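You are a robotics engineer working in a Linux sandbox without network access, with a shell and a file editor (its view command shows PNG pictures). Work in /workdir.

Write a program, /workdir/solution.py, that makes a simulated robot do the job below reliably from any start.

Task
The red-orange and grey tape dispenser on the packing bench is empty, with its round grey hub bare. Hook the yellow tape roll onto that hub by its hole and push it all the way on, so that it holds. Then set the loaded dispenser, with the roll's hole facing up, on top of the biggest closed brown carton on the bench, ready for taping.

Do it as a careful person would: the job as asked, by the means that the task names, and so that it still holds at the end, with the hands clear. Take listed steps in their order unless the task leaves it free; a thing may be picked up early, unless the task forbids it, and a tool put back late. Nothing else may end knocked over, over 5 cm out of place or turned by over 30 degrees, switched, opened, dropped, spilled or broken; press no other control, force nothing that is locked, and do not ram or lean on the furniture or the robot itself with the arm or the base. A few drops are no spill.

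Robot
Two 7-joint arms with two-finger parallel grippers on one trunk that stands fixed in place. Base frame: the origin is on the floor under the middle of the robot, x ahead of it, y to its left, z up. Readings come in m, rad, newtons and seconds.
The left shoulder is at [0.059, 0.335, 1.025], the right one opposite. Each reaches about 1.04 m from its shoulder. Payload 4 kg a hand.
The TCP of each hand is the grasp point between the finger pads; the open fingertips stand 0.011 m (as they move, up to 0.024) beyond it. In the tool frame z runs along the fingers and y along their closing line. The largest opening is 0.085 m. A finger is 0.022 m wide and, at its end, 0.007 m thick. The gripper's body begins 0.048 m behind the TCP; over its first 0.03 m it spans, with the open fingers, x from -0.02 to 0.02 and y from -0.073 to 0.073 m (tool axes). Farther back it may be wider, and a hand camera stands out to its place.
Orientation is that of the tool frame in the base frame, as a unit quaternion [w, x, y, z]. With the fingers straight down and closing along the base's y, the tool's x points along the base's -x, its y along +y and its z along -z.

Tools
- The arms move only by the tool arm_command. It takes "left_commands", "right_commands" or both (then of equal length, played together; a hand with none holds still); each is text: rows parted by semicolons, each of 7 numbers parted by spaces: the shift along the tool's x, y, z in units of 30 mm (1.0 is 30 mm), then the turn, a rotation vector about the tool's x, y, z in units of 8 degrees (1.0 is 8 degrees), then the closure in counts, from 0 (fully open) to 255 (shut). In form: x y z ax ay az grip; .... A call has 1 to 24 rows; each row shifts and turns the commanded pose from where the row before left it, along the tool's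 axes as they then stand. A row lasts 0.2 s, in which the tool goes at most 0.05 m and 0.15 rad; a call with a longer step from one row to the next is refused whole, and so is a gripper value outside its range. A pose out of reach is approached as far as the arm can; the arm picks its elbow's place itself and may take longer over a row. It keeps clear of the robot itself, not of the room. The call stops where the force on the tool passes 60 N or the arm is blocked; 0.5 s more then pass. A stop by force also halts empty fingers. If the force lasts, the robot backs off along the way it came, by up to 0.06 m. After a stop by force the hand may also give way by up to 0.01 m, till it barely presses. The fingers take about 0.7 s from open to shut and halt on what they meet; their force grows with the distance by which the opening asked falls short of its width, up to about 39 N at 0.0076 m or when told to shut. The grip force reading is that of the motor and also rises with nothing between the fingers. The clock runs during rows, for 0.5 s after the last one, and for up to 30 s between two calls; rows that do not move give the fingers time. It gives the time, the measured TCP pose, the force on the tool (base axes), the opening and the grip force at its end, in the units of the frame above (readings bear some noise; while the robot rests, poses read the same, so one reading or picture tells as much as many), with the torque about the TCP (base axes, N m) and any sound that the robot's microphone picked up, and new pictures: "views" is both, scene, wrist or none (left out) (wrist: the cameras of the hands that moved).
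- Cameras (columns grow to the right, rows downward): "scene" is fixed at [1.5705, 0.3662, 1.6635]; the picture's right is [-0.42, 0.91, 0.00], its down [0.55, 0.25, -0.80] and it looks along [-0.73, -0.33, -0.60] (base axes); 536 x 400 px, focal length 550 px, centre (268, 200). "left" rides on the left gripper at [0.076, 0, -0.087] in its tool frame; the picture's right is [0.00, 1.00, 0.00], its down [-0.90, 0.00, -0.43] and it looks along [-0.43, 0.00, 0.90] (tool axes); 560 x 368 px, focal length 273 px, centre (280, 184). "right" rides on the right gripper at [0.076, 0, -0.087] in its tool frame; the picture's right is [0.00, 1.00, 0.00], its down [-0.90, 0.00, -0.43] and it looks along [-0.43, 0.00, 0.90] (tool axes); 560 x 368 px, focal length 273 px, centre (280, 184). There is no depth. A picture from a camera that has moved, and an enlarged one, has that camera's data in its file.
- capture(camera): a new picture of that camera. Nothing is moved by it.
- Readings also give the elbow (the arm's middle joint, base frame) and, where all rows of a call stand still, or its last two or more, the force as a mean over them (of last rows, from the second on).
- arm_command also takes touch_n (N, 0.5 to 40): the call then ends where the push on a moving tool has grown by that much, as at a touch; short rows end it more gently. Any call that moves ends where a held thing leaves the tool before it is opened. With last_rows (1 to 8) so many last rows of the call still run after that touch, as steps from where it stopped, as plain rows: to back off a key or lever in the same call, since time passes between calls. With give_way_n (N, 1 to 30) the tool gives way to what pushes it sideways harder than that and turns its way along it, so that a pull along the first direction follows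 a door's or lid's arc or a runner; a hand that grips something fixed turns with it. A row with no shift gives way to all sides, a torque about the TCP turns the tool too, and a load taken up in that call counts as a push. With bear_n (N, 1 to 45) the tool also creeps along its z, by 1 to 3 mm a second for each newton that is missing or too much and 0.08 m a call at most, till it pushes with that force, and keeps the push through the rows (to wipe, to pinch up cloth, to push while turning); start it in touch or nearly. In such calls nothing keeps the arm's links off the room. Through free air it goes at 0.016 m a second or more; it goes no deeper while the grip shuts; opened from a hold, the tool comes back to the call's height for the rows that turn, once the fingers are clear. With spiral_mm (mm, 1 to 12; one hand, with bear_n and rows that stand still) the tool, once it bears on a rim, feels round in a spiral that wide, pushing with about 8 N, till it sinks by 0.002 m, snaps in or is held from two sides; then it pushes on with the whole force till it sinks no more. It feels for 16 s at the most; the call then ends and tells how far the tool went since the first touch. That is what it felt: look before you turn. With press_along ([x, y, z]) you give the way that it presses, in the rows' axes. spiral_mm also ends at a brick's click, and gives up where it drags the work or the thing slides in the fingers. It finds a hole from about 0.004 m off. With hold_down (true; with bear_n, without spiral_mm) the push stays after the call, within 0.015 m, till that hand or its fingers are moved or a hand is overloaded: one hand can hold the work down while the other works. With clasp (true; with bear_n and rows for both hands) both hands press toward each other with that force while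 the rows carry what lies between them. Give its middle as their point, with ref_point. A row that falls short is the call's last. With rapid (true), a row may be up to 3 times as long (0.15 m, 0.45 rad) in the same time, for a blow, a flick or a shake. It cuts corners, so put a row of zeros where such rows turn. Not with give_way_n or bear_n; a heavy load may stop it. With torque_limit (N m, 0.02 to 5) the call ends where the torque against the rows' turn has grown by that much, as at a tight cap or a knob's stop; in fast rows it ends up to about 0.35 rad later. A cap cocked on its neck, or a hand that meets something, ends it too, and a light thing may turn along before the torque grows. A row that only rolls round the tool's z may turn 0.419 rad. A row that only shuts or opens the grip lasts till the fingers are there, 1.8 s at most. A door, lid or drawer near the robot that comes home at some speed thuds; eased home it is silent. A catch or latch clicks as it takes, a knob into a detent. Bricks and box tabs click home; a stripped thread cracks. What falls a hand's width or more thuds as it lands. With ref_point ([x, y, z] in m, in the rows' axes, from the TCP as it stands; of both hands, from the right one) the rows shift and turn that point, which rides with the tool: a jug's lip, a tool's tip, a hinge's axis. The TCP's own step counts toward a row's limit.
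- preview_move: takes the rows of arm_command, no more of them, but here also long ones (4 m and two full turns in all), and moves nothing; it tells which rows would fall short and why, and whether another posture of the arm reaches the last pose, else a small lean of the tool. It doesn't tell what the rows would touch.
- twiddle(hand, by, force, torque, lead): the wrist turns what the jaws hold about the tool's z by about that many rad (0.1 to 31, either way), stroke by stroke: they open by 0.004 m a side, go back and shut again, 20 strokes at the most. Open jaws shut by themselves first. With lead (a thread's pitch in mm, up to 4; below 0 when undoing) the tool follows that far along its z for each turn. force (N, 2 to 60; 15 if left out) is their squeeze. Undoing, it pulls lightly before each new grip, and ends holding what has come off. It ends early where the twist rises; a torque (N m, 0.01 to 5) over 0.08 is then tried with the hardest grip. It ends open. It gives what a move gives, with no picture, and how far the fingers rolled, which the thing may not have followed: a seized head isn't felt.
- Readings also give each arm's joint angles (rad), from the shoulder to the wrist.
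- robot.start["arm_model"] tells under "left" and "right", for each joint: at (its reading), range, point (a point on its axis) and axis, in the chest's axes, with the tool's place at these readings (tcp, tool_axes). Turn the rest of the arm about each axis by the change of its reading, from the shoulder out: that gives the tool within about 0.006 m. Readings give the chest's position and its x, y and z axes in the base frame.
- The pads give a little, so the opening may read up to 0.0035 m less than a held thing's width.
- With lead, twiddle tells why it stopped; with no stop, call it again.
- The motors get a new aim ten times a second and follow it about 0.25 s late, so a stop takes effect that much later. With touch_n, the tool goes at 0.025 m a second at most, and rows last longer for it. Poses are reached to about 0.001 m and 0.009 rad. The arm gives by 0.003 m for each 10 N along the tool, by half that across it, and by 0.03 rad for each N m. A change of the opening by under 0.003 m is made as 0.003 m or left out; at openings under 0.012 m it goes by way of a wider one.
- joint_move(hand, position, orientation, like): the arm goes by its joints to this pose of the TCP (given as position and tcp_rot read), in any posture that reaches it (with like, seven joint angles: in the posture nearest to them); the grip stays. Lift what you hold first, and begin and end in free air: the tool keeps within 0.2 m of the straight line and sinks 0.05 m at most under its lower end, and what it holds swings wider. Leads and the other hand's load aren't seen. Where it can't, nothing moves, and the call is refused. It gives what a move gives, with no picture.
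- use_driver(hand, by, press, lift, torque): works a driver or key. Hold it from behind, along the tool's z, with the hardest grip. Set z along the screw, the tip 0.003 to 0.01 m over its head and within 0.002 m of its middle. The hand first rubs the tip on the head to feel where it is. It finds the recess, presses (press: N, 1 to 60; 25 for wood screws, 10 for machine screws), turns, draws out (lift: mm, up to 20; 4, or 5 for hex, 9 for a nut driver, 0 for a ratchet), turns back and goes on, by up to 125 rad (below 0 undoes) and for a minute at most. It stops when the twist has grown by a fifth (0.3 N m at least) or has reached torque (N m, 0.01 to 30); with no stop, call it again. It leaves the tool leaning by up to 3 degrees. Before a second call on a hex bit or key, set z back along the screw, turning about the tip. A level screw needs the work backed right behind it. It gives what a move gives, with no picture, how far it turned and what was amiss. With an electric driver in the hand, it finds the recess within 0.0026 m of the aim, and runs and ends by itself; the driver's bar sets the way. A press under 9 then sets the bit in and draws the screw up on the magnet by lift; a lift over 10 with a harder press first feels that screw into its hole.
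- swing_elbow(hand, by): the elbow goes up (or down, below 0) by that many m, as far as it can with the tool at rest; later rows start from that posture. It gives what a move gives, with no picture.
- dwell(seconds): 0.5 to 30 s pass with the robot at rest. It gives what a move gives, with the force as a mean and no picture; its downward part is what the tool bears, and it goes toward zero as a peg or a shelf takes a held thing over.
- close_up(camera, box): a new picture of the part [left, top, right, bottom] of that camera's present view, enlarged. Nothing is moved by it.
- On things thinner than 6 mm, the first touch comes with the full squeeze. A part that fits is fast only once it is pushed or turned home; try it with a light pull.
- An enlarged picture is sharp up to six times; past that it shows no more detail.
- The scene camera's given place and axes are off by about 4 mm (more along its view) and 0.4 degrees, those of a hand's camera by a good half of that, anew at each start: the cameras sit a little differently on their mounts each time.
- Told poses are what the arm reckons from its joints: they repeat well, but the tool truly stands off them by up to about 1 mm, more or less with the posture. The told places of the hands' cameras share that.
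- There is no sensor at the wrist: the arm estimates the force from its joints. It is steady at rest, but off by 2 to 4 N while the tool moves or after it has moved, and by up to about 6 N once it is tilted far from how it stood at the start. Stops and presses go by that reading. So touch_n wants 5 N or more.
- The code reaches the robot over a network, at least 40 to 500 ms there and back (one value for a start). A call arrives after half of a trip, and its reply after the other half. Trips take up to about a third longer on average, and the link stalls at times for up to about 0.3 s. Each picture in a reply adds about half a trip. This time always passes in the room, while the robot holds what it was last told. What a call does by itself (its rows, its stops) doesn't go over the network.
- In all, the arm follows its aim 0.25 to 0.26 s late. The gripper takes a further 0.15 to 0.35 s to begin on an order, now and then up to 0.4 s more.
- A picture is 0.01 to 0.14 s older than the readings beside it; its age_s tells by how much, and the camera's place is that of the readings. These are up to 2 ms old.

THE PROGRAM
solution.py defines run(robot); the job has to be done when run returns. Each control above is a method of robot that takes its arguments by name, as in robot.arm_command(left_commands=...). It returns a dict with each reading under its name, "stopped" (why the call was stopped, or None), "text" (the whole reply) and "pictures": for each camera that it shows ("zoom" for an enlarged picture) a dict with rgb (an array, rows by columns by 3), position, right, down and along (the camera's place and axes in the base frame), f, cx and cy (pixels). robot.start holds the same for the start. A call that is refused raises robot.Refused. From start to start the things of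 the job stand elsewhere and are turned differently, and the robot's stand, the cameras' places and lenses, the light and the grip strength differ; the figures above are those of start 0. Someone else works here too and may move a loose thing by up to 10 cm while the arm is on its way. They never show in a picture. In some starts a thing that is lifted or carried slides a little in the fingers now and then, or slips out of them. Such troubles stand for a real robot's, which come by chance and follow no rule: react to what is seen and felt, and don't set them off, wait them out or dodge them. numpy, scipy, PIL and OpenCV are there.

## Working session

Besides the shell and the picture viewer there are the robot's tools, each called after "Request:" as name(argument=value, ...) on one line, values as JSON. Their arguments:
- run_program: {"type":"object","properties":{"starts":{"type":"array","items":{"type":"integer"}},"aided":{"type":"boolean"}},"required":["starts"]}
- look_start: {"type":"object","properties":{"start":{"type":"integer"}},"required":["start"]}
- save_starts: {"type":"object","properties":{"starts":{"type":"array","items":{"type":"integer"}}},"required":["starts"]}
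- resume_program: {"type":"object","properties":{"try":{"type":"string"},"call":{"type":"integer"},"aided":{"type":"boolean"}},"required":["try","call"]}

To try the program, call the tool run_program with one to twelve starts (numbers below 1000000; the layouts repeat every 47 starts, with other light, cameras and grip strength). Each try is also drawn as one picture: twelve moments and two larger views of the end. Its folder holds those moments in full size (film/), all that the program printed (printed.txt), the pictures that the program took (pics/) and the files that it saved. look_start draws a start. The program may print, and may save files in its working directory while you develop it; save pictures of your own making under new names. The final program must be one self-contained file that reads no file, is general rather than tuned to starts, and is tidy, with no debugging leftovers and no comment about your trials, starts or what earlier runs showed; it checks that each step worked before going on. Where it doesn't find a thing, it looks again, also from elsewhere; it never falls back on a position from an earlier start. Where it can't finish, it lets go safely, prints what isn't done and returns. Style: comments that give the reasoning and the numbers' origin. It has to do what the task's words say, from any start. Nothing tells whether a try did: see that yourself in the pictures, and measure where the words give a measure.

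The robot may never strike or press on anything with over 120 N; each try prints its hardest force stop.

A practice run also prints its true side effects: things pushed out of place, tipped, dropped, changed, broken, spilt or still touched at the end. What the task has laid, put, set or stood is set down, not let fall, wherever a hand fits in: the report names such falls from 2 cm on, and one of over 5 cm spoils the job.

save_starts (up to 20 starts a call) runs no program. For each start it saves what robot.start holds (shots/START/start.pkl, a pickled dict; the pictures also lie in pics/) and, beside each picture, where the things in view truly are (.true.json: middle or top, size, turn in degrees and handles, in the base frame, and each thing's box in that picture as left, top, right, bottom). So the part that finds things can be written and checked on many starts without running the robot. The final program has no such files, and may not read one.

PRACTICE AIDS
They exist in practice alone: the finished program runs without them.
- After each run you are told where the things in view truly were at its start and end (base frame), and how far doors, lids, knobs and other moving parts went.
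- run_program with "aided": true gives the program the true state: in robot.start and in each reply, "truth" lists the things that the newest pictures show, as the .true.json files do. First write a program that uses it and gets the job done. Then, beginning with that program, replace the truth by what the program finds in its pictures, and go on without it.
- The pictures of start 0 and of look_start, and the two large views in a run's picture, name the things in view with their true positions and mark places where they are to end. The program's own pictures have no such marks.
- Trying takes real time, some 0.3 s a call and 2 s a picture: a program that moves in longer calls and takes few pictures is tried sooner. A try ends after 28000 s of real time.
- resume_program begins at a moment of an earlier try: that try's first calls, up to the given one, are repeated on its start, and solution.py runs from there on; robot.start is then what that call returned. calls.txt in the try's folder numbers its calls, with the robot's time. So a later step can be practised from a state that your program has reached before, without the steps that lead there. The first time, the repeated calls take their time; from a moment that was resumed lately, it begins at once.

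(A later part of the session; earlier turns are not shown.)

View /workdir/runs/012_start28/film.png

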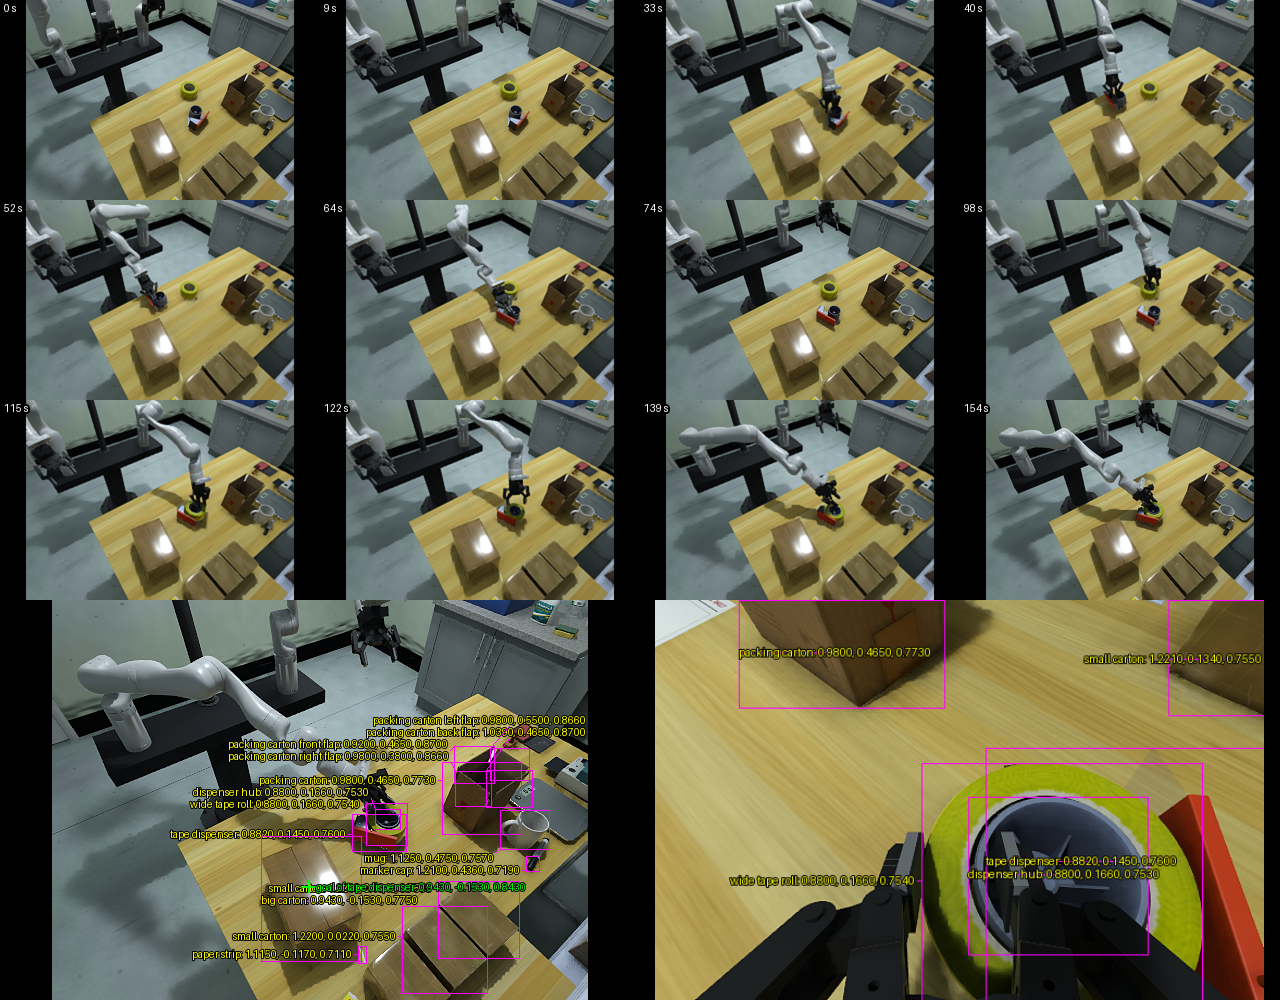

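```bash
cd /workdir && cat mk.sh lg.sh && wc -l src/*.py && cat src/a_geom.py src/b_vision.py
```

```text
#!/bin/bash
cd /workdir; if [ "$1" = final ]; then cat src/[a-y]_*.py > solution.py; else cat src/[a-z]_*.py > solution.py; fi; python3 -m py_compile solution.py && wc -l solution.py
#!/bin/bash
# compact view of a run's log
sed -e 's/ arm_c / /' -e "s/{'touch_n': 7.0}/T/" -e 's/the force on the tool changed by as much as was asked.*/TOUCH/' -e 's/; the commanded pose.*//' -e 's/ q\[.*//' -e 's/carton=[^ ]* [^ ]* [^ ]*//' -e 's/  */ /g' $1/log.txt
  189 src/a_geom.py
  349 src/b_vision.py
  164 src/c_arm.py
  335 src/d_job.py
   68 src/z_dev.py
 1105 total
"""Load the tape dispenser with the yellow roll and set it on the big carton.

The dispenser lies on its side with the hub pointing up. The roll is wider than the jaws, so it
is taken by its wall, threaded onto the hub and pushed home with two fingertips until it snaps.
The loaded dispenser is then carried with one finger inside the hollow hub and one outside the
roll. Every thing is located by fitting its outline to the pictures, and again just before it is
touched, because someone else may have moved it.

Lengths are in metres, angles in radians, forces in newtons. A pose is a 4 x 4 matrix.
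"""
import cv2
import numpy as np
from scipy.spatial.transform import Rotation

# ---- The things ----------------------------------------------------------------------------
# Sizes are triangulated from close pictures. Each thing's frame lies in the middle of its foot
# (the dispenser's on the hub's axis), with z up.
BENCH = 0.71                                  # height of the bench top
CARTON = np.array([0.226, 0.156, 0.128])      # the other closed cartons are much smaller
ROLL_OUTER, ROLL_CORE, ROLL_HOLE = 0.0585, 0.0422, 0.038   # radii: tape, card core, hole
ROLL_HEIGHT = 0.06
HUB_OUTER, HUB_INNER, HUB_TOP = 0.0345, 0.031, 0.066
HUB_SPOKES = 0.044                            # the hub is hollow down to this height
SEAT = 0.0025                                 # height of a roll's underside when fully on
WALL = ((-0.040, 0.0625, 0.0), (0.086, 0.071, 0.070))      # the red wall: two opposite corners
CHEEK = ((0.060, 0.005, 0.0), (0.088, 0.0625, 0.068))      # the grey block with the roller
PIN = ((0.033, 0.064, 0.070), (0.038, 0.069, 0.079))       # stands on the red wall
FLAP = ((-0.064, 0.050, 0.0), (-0.040, 0.066, 0.062))      # clear plastic, at the wall's end
LOADED_MIDDLE = np.array([0.012, 0.010, 0.0])              # middle of the loaded dispenser

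UP = np.array([0.0, 0.0, 1.0])
DEG = np.pi / 180


# ---- Geometry ------------------------------------------------------------------------------
def unit(v):
    return v / np.linalg.norm(v, axis=-1, keepdims=True)


def turn(vector):
    return Rotation.from_rotvec(vector).as_matrix()


def pose(position, rotation=np.eye(3)):
    matrix = np.eye(4)
    matrix[:3, :3], matrix[:3, 3] = rotation, position
    return matrix


def flat_pose(x, y, z, yaw=0.0):
    return pose([x, y, z], turn(UP * yaw))


def at(frame, points):
    """Points given in a frame, in that frame's parent."""
    return np.asarray(points, float) @ frame[:3, :3].T + frame[:3, 3]


def shifted(frame, by):
    return pose(by) @ frame


def raised(frame, by):
    return shifted(frame, UP * by)


def yaw_of(frame):
    return np.arctan2(frame[1, 0], frame[0, 0])


def tilt_of(frame):
    return np.arccos(np.clip(frame[2, 2], -1, 1))


def apart(a, b):
    """Horizontal distance between two poses."""
    return np.linalg.norm(a[:2, 3] - b[:2, 3])


def between(a, b, count):
    """Poses evenly spaced from one to another, both included."""
    twist = Rotation.from_matrix(a[:3, :3].T @ b[:3, :3]).as_rotvec()
    return [pose(a[:3, 3] * (1 - t) + b[:3, 3] * t, a[:3, :3] @ turn(twist * t))
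            for t in np.linspace(0, 1, count)]


def circle(radius, z, count):
    angle = (np.arange(count) + 0.5) * 2 * np.pi / count
    return np.c_[radius * np.cos(angle), radius * np.sin(angle), np.full(count, z)]


class Box:
    def __init__(self, frame, low, high):
        self.frame, self.inverse = frame, np.linalg.inv(frame)
        self.middle, self.half = np.add(low, high) / 2, np.abs(np.subtract(high, low)) / 2

    def distance(self, points):
        """Distance of each point from the box; 0 inside."""
        beyond = np.abs(at(self.inverse, points) - self.middle) - self.half
        return np.linalg.norm(np.maximum(beyond, 0), axis=-1)

    def points(self):
        axes = np.linspace(self.middle - self.half, self.middle + self.half, 4).T
        return at(self.frame, np.stack(np.meshgrid(*axes), -1).reshape(-1, 3))


class Tube:
    def __init__(self, frame, inner, outer, height):
        self.frame, self.inverse = frame, np.linalg.inv(frame)
        self.inner, self.outer, self.height = inner, outer, height

    def distance(self, points):
        local = at(self.inverse, points)
        radius, z = np.hypot(local[..., 0], local[..., 1]), local[..., 2]
        return np.hypot(np.maximum(0, np.maximum(self.inner - radius, radius - self.outer)),
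                        np.maximum(0, np.maximum(-z, z - self.height)))

    def points(self):
        return at(self.frame, np.vstack([circle(self.outer, z, 24) for z in (0, self.height)]))


def points_of(solids):
    return np.vstack([solid.points() for solid in solids])


def gap(points, solids):
    return min((solid.distance(points).min() for solid in solids), default=np.inf)


def roll_solids(frame):
    return [Tube(frame, ROLL_HOLE, ROLL_OUTER, ROLL_HEIGHT)]


def frame_solids(frame):
    """The dispenser without its hub."""
    return [Box(frame, *part) for part in (WALL, CHEEK, PIN, FLAP)]


def bare_solids(frame):
    return frame_solids(frame) + [Tube(frame, HUB_INNER, HUB_OUTER, HUB_TOP)]


def loaded_solids(frame):
    return bare_solids(frame) + roll_solids(frame @ pose(UP * SEAT))


def carton_solids(frame):
    return [Box(frame, CARTON * [-0.5, -0.5, 0], CARTON * [0.5, 0.5, 1])]


# ---- The hand ------------------------------------------------------------------------------
OPEN = 0.085
FINGER_HALF_WIDTH = 0.011
CAMERA = np.array([0.076, 0.0, -0.087])       # the hand camera's place in the tool frame


def tip_beyond(opening):
    """How far the fingertips stand beyond the TCP: 11 mm open, 24 mm shut, on 57 mm links."""
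    return np.sqrt(0.057 ** 2 - (opening / 2 - 0.0052) ** 2) - 0.0315


def tip_below(opening, lean):
    """How far the lowest corner of a leaning fingertip lies under the TCP."""
    return tip_beyond(opening) * np.cos(lean) + FINGER_HALF_WIDTH * np.sin(lean)


def finger_solids(tool, opening):
    """For each side of the gripper: the pad, the finger, its links and the knuckle."""
    tip, pad = tip_beyond(opening), opening / 2
    parts = [(0.011, pad, pad + 0.008, tip - 0.02, tip),
             (0.012, pad, pad + 0.015, tip - 0.04, tip - 0.02),
             (0.016, pad - 0.004, pad + 0.032, -0.048, tip - 0.04),
             (0.02, 0, 0.073, -0.10, -0.048)]
    return [Box(tool, (-x, side * inner, back), (x, side * outer, front))
            for x, inner, outer, back, front in parts for side in (-1, 1)]


def hand_points(opening):
    """Points all over the gripper, its camera and the wrist behind it, in the tool frame."""
    solids = finger_solids(np.eye(4), opening) + [Box(pose(CAMERA), [-0.027] * 3, [0.027] * 3)]
    wrist = [circle(0.047, -z, 16) for z in np.arange(0.10, 0.36, 0.02)]
    return np.vstack([points_of(solids)] + wrist)


def tool_rotation(heading, lean):
    """Fingers leaning from straight down toward the heading; closing line level; camera on top."""
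    return turn(UP * heading) @ turn([0, -lean, 0]) @ np.diag([1.0, -1.0, -1.0])


# ---- Pictures ------------------------------------------------------------------------------
# The part of the bench that the arms can work on, searched in cells of 4 mm.
CELL = 0.004
GRID = np.stack(np.meshgrid(np.arange(0.44, 1.20, CELL), np.arange(-0.56, 0.70, CELL),
                            indexing="ij"), -1)


def project(picture, points):
    """Column and row of points in a picture; far outside it for points behind the camera."""
    offset = np.asarray(points) - picture["position"]
    depth = np.maximum(offset @ picture["along"], 1e-3)
    across = np.stack([offset @ picture["right"], offset @ picture["down"]], -1)
    return across * (picture["f"] / depth)[..., None] + [picture["cx"], picture["cy"]]


def sample(image, pixels):
    """Values at a two-dimensional array of pixel places; 0 outside the image."""
    pixels = np.clip(pixels - 0.5, -9, 9999).astype(np.float32)   # pixel 0 spans 0 to 1
    return cv2.remap(image, pixels, None, cv2.INTER_LINEAR, borderValue=0)


def on_plane(z):
    return np.dstack([GRID, np.full(GRID.shape[:2], z)])


def wood_colour(picture):
    """The colour of the lit bench top in a wide picture: that camera's white balance."""
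    rgb = sample(picture["rgb"], project(picture, on_plane(BENCH))).reshape(-1, 3).astype(float)
    red, green, blue = rgb.T
    rgb = rgb[(blue > 0.3 * red) & (blue < 0.7 * red) & (green > 0.7 * red)]
    if len(rgb) < 500:
        return None
    return np.median(rgb[rgb[:, 0] >= np.percentile(rgb[:, 0], 40)], axis=0)


def silhouette(picture, solids):
    """Marks the pixels that solids cover, each taken as convex."""
    mask = np.zeros(picture["rgb"].shape[:2], np.uint8)
    for solid in solids:
        corners = np.clip(project(picture, solid.points()), -9999, 9999).astype(np.int32)
        cv2.fillConvexPoly(mask, cv2.convexHull(corners), 1)
    return mask


class View:
    """A picture with maps (0 to 1) of the things' colours and of where no finger is in the way."""

    def __init__(self, picture, wood, fingers=()):
        self.picture, self.eye = picture, np.asarray(picture["position"], float)
        self.rgb = cv2.GaussianBlur(picture["rgb"].astype(np.float32), (0, 0), 0.8)
        relative = (self.rgb + 3) / (wood + 3).astype(np.float32)
        total = relative.sum(axis=2)
        blue = relative[..., 2] / total
        # Wood, lit or shaded, has hue 0 +- 0.01; the carton 0.03, the red wall over 0.1 and the
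        # tape -0.1. The term 0.29 takes out the wood's own change from pale to dark grain.
        hue = (relative[..., 0] - relative[..., 1]) / total + 0.29 * (blue - 1 / 3)
        lit = np.clip((total - 0.25) / 0.2, 0, 1)              # colour is noise in the dark

        def ramp(value, low, high):
            return np.clip((value - low) / (high - low), 0, 1)

        coloured = ramp(blue, 0.48, 0.42)
        self.maps = {"yellow": ramp(hue, -0.025, -0.075) * lit * coloured,
                     "red": ramp(hue, 0.07, 0.17),
                     "brown": ramp(hue, 0.008, 0.022) * ramp(hue, 0.15, 0.10) * coloured,
                     "grey": ramp(blue, 0.42, 0.52),
                     "wood": ramp(np.abs(hue), 0.025, 0.015) * ramp(blue, 0.45, 0.41) * lit}
        self.open = cv2.erode(1 - silhouette(picture, fingers), np.ones((7, 7)), borderValue=0)
        self.maps = {colour: image * self.open for colour, image in self.maps.items()}
        self.maps["light"] = np.log(total)

    def pixels(self, points):
        return project(self.picture, points)

    def shows(self, points):
        """Which points lie in the picture and not behind a finger."""
        return sample(self.open, self.pixels(points)[None])[0] > 0

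    def screened(self, points, solids):
        """Which points lie behind a solid."""
        sight = self.eye - points
        steps = np.arange(0.002, 0.25, 0.003)                  # finer than the thinnest wall
        line = points[:, None] + unit(sight)[:, None] * steps[:, None]
        before_camera = steps < np.linalg.norm(sight, axis=1)[:, None]
        return np.any([(solid.distance(line) == 0) & before_camera for solid in solids], axis=(0, 2))

    def from_above(self, image, z):
        """A map of the picture as it lies on the level plane at height z."""
        return sample(image, self.pixels(on_plane(z)))


# ---- Outlines ------------------------------------------------------------------------------
# An outline is a list of (colour, points, tangents, inward) in the thing's frame, as seen from an
# eye in that frame: the colour's map rises across the edge in the inward direction.
def ring_edge(colour, radius, z, inward, count, keep=None):
    points = circle(radius, z, count)
    radial = unit(points * [1, 1, 0])
    chosen = np.ones(count, bool) if keep is None else keep(points, radial)
    return colour, points[chosen], np.cross(UP, radial)[chosen], -inward * radial[chosen]


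def box_edges(colour, low, high, eye, spacing):
    """The silhouette of a box: the edges between a face that is seen and one that is not."""
    corners, edges = np.array([low, high], float), []
    facing = [(eye < corners[0]), (eye > corners[1])]
    for along in range(3):
        a, b = (along + 1) % 3, (along + 2) % 3
        for i, j in np.ndindex(2, 2):
            if facing[i][a] != facing[j][b]:
                length = corners[1, along] - corners[0, along]
                count = max(int(length / spacing), 1)
                points = np.zeros((count, 3))
                points[:, along] = corners[0, along] + (np.arange(count) + 0.5) * length / count
                points[:, a], points[:, b] = corners[i, a], corners[j, b]
                edges.append((colour, points, np.tile(np.eye(3)[along], (count, 1)),
                              unit(corners.mean(axis=0) - points)))
    return edges


def tape_edges(eye, foot):
    top = foot + ROLL_HEIGHT

    def side_seen(points, radial):
        return np.sum((eye - points) * radial, axis=1) > 0

    return [ring_edge("yellow", ROLL_OUTER, top, 1, 72, lambda *a: ~side_seen(*a)),
            ring_edge("yellow", ROLL_OUTER, foot + 0.001, 1, 72, side_seen),
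            ring_edge("yellow", ROLL_CORE, top, -1, 60)]


def roll_outline(eye):
    """The hole's lower rim fixes the tilt, and is what has to meet the hub."""
    return tape_edges(eye, 0.0) + [ring_edge("light", ROLL_HOLE, ROLL_HEIGHT, -1, 60),
                                   ring_edge("any", ROLL_HOLE, 0.0, 1, 72)]


def hub_edges():
    return [ring_edge("light", HUB_INNER, HUB_TOP, -1, 48), ring_edge("any", HUB_OUTER, HUB_TOP, 1, 48)]


def bare_outline(eye):
    return box_edges("red", *WALL, eye, 0.004) + hub_edges()


def loaded_outline(eye):
    return box_edges("red", *WALL, eye, 0.004) + tape_edges(eye, SEAT)


def carton_outline(eye):
    return box_edges("brown", CARTON * [-0.5, -0.5, 0], CARTON * [0.5, 0.5, 1], eye, 0.006)


# ---- Finding a thing in a picture ----------------------------------------------------------
SLIDING, LEVEL, FREE = [0, 1, 5], [0, 1, 2, 5], [0, 1, 2, 3, 4, 5]   # of x, y, z and three turns
ALL_ROUND = np.arange(0, 360, 8) * DEG


def nudged(frame, step):
    """A pose after a small shift and a small turn about its own origin, both in base axes."""
    return pose(frame[:3, 3] + step[:3], turn(step[3:]) @ frame[:3, :3])


def patch(low, high):
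    """Points that fill a level rectangle."""
    axes = [np.arange(a + CELL / 2, b, CELL) for a, b in zip(low, high)]
    return np.stack(np.meshgrid(*axes), -1).reshape(-1, 2)


def annulus(inner, outer):
    points = patch((-outer, -outer), (outer, outer))
    radius = np.linalg.norm(points, axis=1)
    return points[(radius >= inner) & (radius <= outer)]


class Thing:
    """How a thing looks and where it can be pinched.

    Each of its `parts` is (colour, height, points in its frame, weight); `ring` is the wall to
    pinch: (inner radius, outer radius, top, how deep a finger may go inside).
    """

    def __init__(self, name, solids, outline, parts, yaws, ring=None, rough=0.0015):
        self.name, self.solids, self.outline = name, solids, outline
        self.parts, self.yaws, self.ring, self.rough = parts, yaws, ring, rough

    def search(self, view, level):
        """The three poses on a level at which most parts show their colours, best first."""
        reach = int(max(np.linalg.norm(part[2], axis=1).max() for part in self.parts) / CELL) + 2
        scores = np.zeros((len(self.yaws),) + GRID.shape[:2], np.float32)
        for colour, height, points, weight in self.parts:
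            image = view.from_above(view.maps[colour], level + height)
            for score, yaw in zip(scores, self.yaws):
                cells = np.rint(points @ turn(UP * yaw)[:2, :2].T / CELL).astype(int) + reach
                kernel = np.zeros((2 * reach + 1,) * 2, np.float32)
                np.add.at(kernel, tuple(cells.T), weight / len(points))
                score += cv2.filter2D(image, -1, kernel, borderType=cv2.BORDER_CONSTANT)
        best, poses = scores.max(axis=0), []
        while len(poses) < 3 and best.max() > 0.45:
            i, j = np.unravel_index(best.argmax(), best.shape)
            poses.append(flat_pose(*GRID[i, j], level, self.yaws[scores[:, i, j].argmax()]))
            best[np.linalg.norm(GRID - GRID[i, j], axis=2) < 0.06] = 0
        return poses

    def edges(self, view, frame, others, window):
        """The outline that is not screened: colours, points, normals and where its edges lie.

        The last is a distance along the normal in pixels; NaN where there is no edge, and
        infinite where the picture doesn't show the point.
        """
        edges = [e for e in self.outline(at(np.linalg.inv(frame), view.eye)) if len(e[1])]
        colours = np.concatenate([[e[0]] * len(e[1]) for e in edges])
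        points, tangents, inward = (np.vstack([e[k] for e in edges]) for k in (1, 2, 3))
        seen = ~view.screened(at(frame, points), self.solids(frame) + list(others))
        shown = view.shows(at(frame, points))[seen]
        if shown.sum() < 30:
            return None
        colours, points, tangents, inward = (a[seen] for a in (colours, points, tangents, inward))
        pixels = view.pixels(at(frame, points))
        along = unit(view.pixels(at(frame, points + 1e-3 * tangents)) - pixels)
        normals = along[:, ::-1] * [1, -1]
        toward = view.pixels(at(frame, points + 1e-3 * inward)) - pixels
        normals *= np.where(np.sum(toward * normals, axis=1) < 0, -1, 1)[:, None]

        # The picture's gradient says where an edge lies; the step in colour, whether it is ours.
        offsets = np.arange(-window - 2, window + 2.01, 0.5)
        line = pixels[:, None] + offsets[:, None] * normals[:, None]
        rgb = sample(view.rgb, line)
        strength = np.linalg.norm(rgb[:, 5:-3] - rgb[:, 3:-5], axis=2)
        for colour in set(colours) - {"any"}:
            rows = colours == colour
            value = sample(view.maps[colour], line[rows])
            step = (value[:, 8:] - value[:, :-8]) / (0.2 if colour == "light" else 0.5)
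            strength[rows] *= np.clip(step, 0, 1) ** 2
        offsets = offsets[4:-4]
        best = np.argmax(np.sqrt(strength) * (1 - 0.5 * (offsets / window) ** 2), axis=1)
        rows, best = np.arange(len(best)), np.clip(best, 1, len(offsets) - 2)
        near = strength[rows[:, None], best[:, None] + [-1, 0, 1]]
        curve = np.minimum(near[:, 0] - 2 * near[:, 1] + near[:, 2], -1e-6)
        off = offsets[best] + np.clip(0.25 * (near[:, 0] - near[:, 2]) / curve, -0.5, 0.5)
        off[near[:, 1] < 2.5] = np.nan                         # no more than the picture's grain
        return colours, points, normals, np.where(shown, off, np.inf)

    def fit(self, view, frame, others=(), freedom=SLIDING, within=0.012, whole=False):
        """Moves a pose, at first up to `within` off, till the outline lies on the picture's edges.

        Returns the pose and its support: the share of the visible outline that lies on an edge.
        With `whole`, what the picture doesn't show counts against it: a part of another thing may
        look like a part of this one.
        """
        scale = view.picture["f"] / np.linalg.norm(at(frame, UP * 0.05) - view.eye)   # px per m
        size = np.array([1, 1, 1, 15, 15, 15])[freedom] * 1e-3   # steps that move a rim by 1 mm
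        for window in np.geomspace(max(within * scale, 4.0), 3.0, 7):
            found = self.edges(view, frame, others, window)
            if found is None:
                return frame, 0.0
            points, normals, off = (a[np.isfinite(found[3])] for a in found[1:])
            pixels = view.pixels(at(frame, points))
            slopes = np.stack([np.sum((view.pixels(at(nudged(frame, np.eye(6)[k] * s), points))
                                       - pixels) * normals, axis=1)
                               for k, s in zip(freedom, size)], axis=1)
            step = np.zeros(len(freedom))
            for spread in np.geomspace(window, max(window / 5, 0.7), 6):
                weighted = slopes.T * (1 + ((off - slopes @ step) / spread) ** 2) ** -2   # robust
                step = np.linalg.solve(weighted @ slopes + 0.05 * np.eye(len(step)), weighted @ off)
            change = np.zeros(6)
            change[freedom] = step * size
            frame = nudged(frame, change)
        found = self.edges(view, frame, others, 4.0)
        if found is None:
            return frame, 0.0
        colours, off = (a[whole | ~np.isinf(found[3])] for a in (found[0], found[3]))
        on_edge = np.abs(off) < max(1.5, self.rough * scale)
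        # A colour that is missing altogether rules the thing out: a lone roll is no dispenser.
        shares = [2 * on_edge[colours == colour].mean() for colour in set(colours) - {"any"}
                  if np.sum(colours == colour) >= 15]
        return frame, min(shares + [on_edge.mean()])

    def find(self, view, level, others=(), guesses=()):
        """The best fit on a level, from a search of the whole picture and any other guesses."""
        fits = [self.fit(view, guess, others, within=0.015, whole=True)
                for guess in self.search(view, level) + list(guesses)]
        return max(fits, key=lambda found: found[1], default=(None, 0.0))


WALL_PATCH = patch(WALL[0][:2], WALL[1][:2])
TAPE_PATCH = annulus(ROLL_CORE + 0.002, ROLL_OUTER - 0.002)
HUB_PATCH = annulus(0, HUB_OUTER)
CARTON_PATCH = patch(-CARTON[:2] / 2, CARTON[:2] / 2)
HUB_DEPTH = HUB_TOP - HUB_SPOKES - 0.003

ROLL = Thing("roll", roll_solids, roll_outline,
             [("yellow", ROLL_HEIGHT, TAPE_PATCH, 1.0), ("yellow", ROLL_HEIGHT, HUB_PATCH, -1.0)],
             [0.0], (ROLL_HOLE, ROLL_OUTER, ROLL_HEIGHT, 0.025))
BARE = Thing("dispenser", bare_solids, bare_outline,
             [("red", 0.068, WALL_PATCH, 0.45), ("red", 0.04, WALL_PATCH, 0.15),
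              ("grey", HUB_TOP, HUB_PATCH, 0.4),
              ("grey", 0.068, patch((0.062, 0.025), (0.082, 0.06)), 0.1),
              ("wood", 0.068, WALL_PATCH, -0.4), ("grey", 0.068, WALL_PATCH, -0.4)],
             ALL_ROUND, (HUB_INNER, HUB_OUTER, HUB_TOP, HUB_DEPTH))
LOADED = Thing("loaded dispenser", loaded_solids, loaded_outline,
               [("red", 0.068, WALL_PATCH, 0.4), ("yellow", SEAT + ROLL_HEIGHT, TAPE_PATCH, 0.5),
                ("grey", HUB_TOP, HUB_PATCH, 0.2), ("yellow", HUB_TOP, HUB_PATCH, -0.5)],
               ALL_ROUND, (HUB_INNER, ROLL_OUTER, HUB_TOP, HUB_DEPTH))
BIG_CARTON = Thing("big carton", carton_solids, carton_outline,
                   [("brown", CARTON[2], CARTON_PATCH, 0.5), ("brown", 0.0, CARTON_PATCH, 0.5),
                    ("wood", CARTON[2], CARTON_PATCH, -0.5)], ALL_ROUND[ALL_ROUND < np.pi],
                   rough=0.003)

# The frame swings freely about the hub while that is held, so it tells nothing about the hold.
IN_HAND = {ROLL: ROLL,
           BARE: Thing("hub", bare_solids, lambda eye: hub_edges(), (), ()),
           LOADED: Thing("roll on the hub", loaded_solids, lambda eye: tape_edges(eye, SEAT), (), ())}


class Clutter:
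    """Whatever else stands on the bench, taken to be as tall as the open carton's flaps."""
    TOP = BENCH + 0.2

    def __init__(self, views, known):
        bare, other, floor = np.zeros((3,) + GRID.shape[:2], bool)
        for view in views:
            seen = view.from_above(view.open & (1 - silhouette(view.picture, known)), BENCH) > 0
            wood, grey = (view.from_above(view.maps[c], BENCH) > 0.5 for c in ("wood", "grey"))
            bare |= seen & wood
            floor |= seen & grey
            other |= seen & ~wood & ~grey
        under_known = np.any([s.distance(on_plane(BENCH + 0.01)) < 0.04 for s in known], axis=0)
        self.to_clutter = self.distances(other & ~bare & ~floor & ~under_known)
        self.to_bench_edge = self.distances(~bare & ~under_known)

    @staticmethod
    def distances(cells):
        """Each cell's distance from the marked ones, less specks and lines under 2 cm wide."""
        cells = cv2.morphologyEx(cells.astype(np.uint8), cv2.MORPH_OPEN, np.ones((5, 5)))
        return cv2.distanceTransform(1 - cells, cv2.DIST_L2, 5) * CELL

    @staticmethod
    def cells(points):
        index = np.rint((points[..., :2] - GRID[0, 0]) / CELL).astype(int)
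        return tuple(np.clip(index, 0, np.array(GRID.shape[:2]) - 1).T)

    def distance(self, points):
        return np.hypot(self.to_clutter[self.cells(points)], np.maximum(points[:, 2] - self.TOP, 0))

    def bare_radius(self, spot):
        """How far round a spot the bench top goes on with nothing unknown on it."""
        return self.to_bench_edge[self.cells(spot)]
```

```bash
cd /workdir && cat src/c_arm.py
```

```text
# ---- The arms ------------------------------------------------------------------------------
WRIST = 0.3095                # from the wrist's centre to the TCP, by robot.start["arm_model"]
REACH = 0.72                  # shoulder to wrist: 0.735 with the elbow straight, less a reserve
ELBOW_UP = [0.0, 0.4, 0.0, 1.6, 0.0, 0.5, 0.0]    # leaves every joint far from its limits
TOUCH = 7.0                   # clear of the force reading's own error of up to 4 N


class Setback(Exception):
    """A step did not work. The job goes on from a fresh look at the bench."""


class Load:
    """What a hand holds: the thing, the tool's pose in its frame, and where it was taken from."""

    def __init__(self, thing, hold, origin, width):
        self.thing, self.hold, self.origin, self.width = thing, hold, origin, width

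    def frame(self, tool):
        return tool @ np.linalg.inv(self.hold)

    def levelled(self, tool, position):
        """The tool pose that has the thing upright at a position, turned as it is at `tool`."""
        return flat_pose(*position, yaw_of(self.frame(tool))) @ self.hold


class Arm:
    def __init__(self, robot, hand):
        self.robot, self.hand = robot, hand
        side = 1 if hand == "left" else -1
        self.shoulder = np.array([0.059, 0.335 * side, 1.025])
        # Out of the other arm's way, with the camera on the middle of the bench.
        self.rest = pose([0.57, 0.36 * side, 1.08], tool_rotation(-18 * DEG * side, 49 * DEG))
        self.opening, self.load, self.heard_snap = OPEN, None, False
        self.read(robot.start)
        self.aim = self.tool                  # rows count from the commanded pose, not the true one

    def read(self, reply):
        w, x, y, z = reply[self.hand + "_tcp_rot"]
        self.tool = pose(reply[self.hand + "_position"], Rotation.from_quat([x, y, z, w]).as_matrix())
        self.width = reply[self.hand + "_width"]
        self.heard_snap |= any("heard" in line and ("snap" in line or "click" in line)
                               for line in reply["text"].splitlines())

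    def stretch(self, tool):
        return np.linalg.norm(at(tool, -WRIST * UP) - self.shoulder)

    def within_reach(self, tool):
        """A tool pose, drawn in toward the shoulder as far as need be."""
        inward = unit((self.shoulder - at(tool, -WRIST * UP)) * [1, 1, 0])
        return shifted(tool, inward * 1.1 * max(self.stretch(tool) - REACH, 0))

    def heading_to(self, frame):
        return np.arctan2(frame[1, 3] - self.shoulder[1], frame[0, 3] - self.shoulder[0])

    def unfold(self):
        """Goes to the rest pose by the joints, which also gives the arm a good posture."""
        x, y, z, w = Rotation.from_matrix(self.rest[:3, :3]).as_quat().tolist()
        self.read(self.robot.joint_move(hand=self.hand, position=self.rest[:3, 3].tolist(),
                                        orientation=[w, x, y, z], like=ELBOW_UP))
        self.aim = self.tool

    def play(self, rows, **options):
        """Plays rows of shifts and turns. Tells whether they ended at a touch that was asked for."""
        closure = int(round(255 * (1 - self.opening / OPEN)))
        for first in range(0, len(rows), 24):
            text = "; ".join(" ".join(f"{value:.4f}" for value in row) + f" {closure}"
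                             for row in rows[first:first + 24])
            reply = self.robot.arm_command(**{self.hand + "_commands": text}, **options)
            self.read(reply)
            stopped = reply["stopped"]
            if stopped or "bear_n" in options or "out of reach" in reply["text"]:
                self.aim = self.tool
            if self.load and (self.width < self.load.width / 2 or "left the tool" in (stopped or "")):
                name, self.load = self.load.thing.name, None
                raise Setback(f"the {name} slipped out of the fingers")
            if stopped and options:
                return True
            if stopped:
                raise Setback(f"the {self.hand} arm stopped: {stopped}")
        return False

    def go(self, goal, step=0.04, **options):
        """Moves the tool in a straight line, by at most `step` and 0.12 rad in a row."""
        start, shift = self.aim[:3, :3], goal[:3, 3] - self.aim[:3, 3]
        twist = Rotation.from_matrix(start.T @ goal[:3, :3]).as_rotvec()
        length = max(np.linalg.norm(shift) / step, np.linalg.norm(twist) / 0.12)
        if length < 0.005:
            return False
        count, self.aim = int(np.ceil(length)), goal
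        rows = [np.r_[shift @ start @ turn(twist * k / count) / 0.03, twist / (8 * DEG)] / count
                for k in range(count)]
        touched = self.play(rows, **options)
        if not touched and np.linalg.norm(self.tool[:3, 3] - goal[:3, 3]) > 0.004:
            self.aim = self.tool              # more than the servo's 1 mm: the reckoning is off
        return touched

    def feel(self, goal, step=0.004):
        """Moves slowly and stops at a touch, so that the 0.25 s lag adds only a few newtons."""
        return self.go(goal, step, touch_n=TOUCH)

    def press_down(self, force):
        self.play(np.zeros((8, 6)), bear_n=force, press_along=(-self.tool[2, :3]).tolist())

    def jaws(self, opening):
        if opening != self.opening:
            self.opening, self.load = opening, None
            self.play(np.zeros((1, 6)))


# ---- Choosing how to stand -----------------------------------------------------------------
# The hand leans away from the robot: that carries it farther than the arm reaches with the fingers
# straight down. Past 55 degrees its body would meet the roll.
LEANS = np.arange(20, 56, 5) * DEG
PLAY = 0.022                  # jaws wider than the wall: 11 mm a side covers any error of sight


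def pinches(thing):
    """The ways to pinch a thing's ring wall: the tool's pose in its frame, and the width."""
    inner, outer, top, room = thing.ring
    for lean in LEANS:
        depth = min(room, 0.030 * np.cos(lean))               # 30 mm of the 37 mm long pad
        span = 2 * FINGER_HALF_WIDTH * np.cos(lean) + depth * np.tan(lean)   # of pad under the rim
        width = outer - np.sqrt(inner ** 2 - (span / 2) ** 2)  # the inner pad is a chord
        back = tip_beyond(width) * np.sin(lean) - depth * np.tan(lean) / 2   # centres that chord
        for side in (-1, 1):
            tcp = [-back, side * (outer - width / 2), top - depth + tip_below(width, lean)]
            yield pose(tcp, tool_rotation(0, lean)), width


def pushes():
    """The ways to set both open fingertips on the roll's face, one on each side of the hole."""
    for lean in LEANS:
        back = tip_beyond(OPEN) * np.sin(lean) - FINGER_HALF_WIDTH * np.cos(lean)
        yield pose([-back, 0, ROLL_HEIGHT + tip_below(OPEN, lean)], tool_rotation(0, lean))


def stance(arm, frame, hold, opening, solids, clutter, rise):
    """The easiest turn of a hold about a frame's axis, as (effort, tool pose).

    The hand has to clear the solids, and the arm to reach there and `rise` above it. Each term of
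    the effort is 1 where it begins to be awkward; an impossible stance has infinite effort.
    """
    points, best = hand_points(opening), (np.inf, None)
    solids = [solid for solid in solids                       # rings on the axis are to be touched
              if isinstance(solid, Box) or apart(solid.frame, frame) > 0.02]
    for yaw in ALL_ROUND:
        tool = frame @ flat_pose(0, 0, 0, yaw) @ hold
        heading = np.arctan2(tool[0, 1], -tool[1, 1])         # square to the closing line
        swing = np.angle(np.exp(1j * (heading - arm.heading_to(frame))))
        lean = np.arccos(np.clip(-tool[2, 2], -1, 1))
        stretch = max(arm.stretch(tool), arm.stretch(raised(tool, rise)))
        if abs(swing) > 60 * DEG or stretch > REACH or abs(tool[2, 1]) > 0.5:
            continue
        effort = ((swing / (35 * DEG)) ** 2 + ((lean - 25 * DEG) / (20 * DEG)) ** 2
                  + (max(stretch - 0.66, 0) / 0.045) ** 2)
        if effort < best[0]:
            placed = at(tool, points)
            room = min(gap(placed, solids), placed[:, 2].min() - BENCH)
            effort += (max(0.022 - room, 0) / 0.008) ** 2 + 4 * (gap(placed, [clutter]) < 0.01)
            if room > 0.005 and effort < best[0]:
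                best = effort, tool
    return best
```

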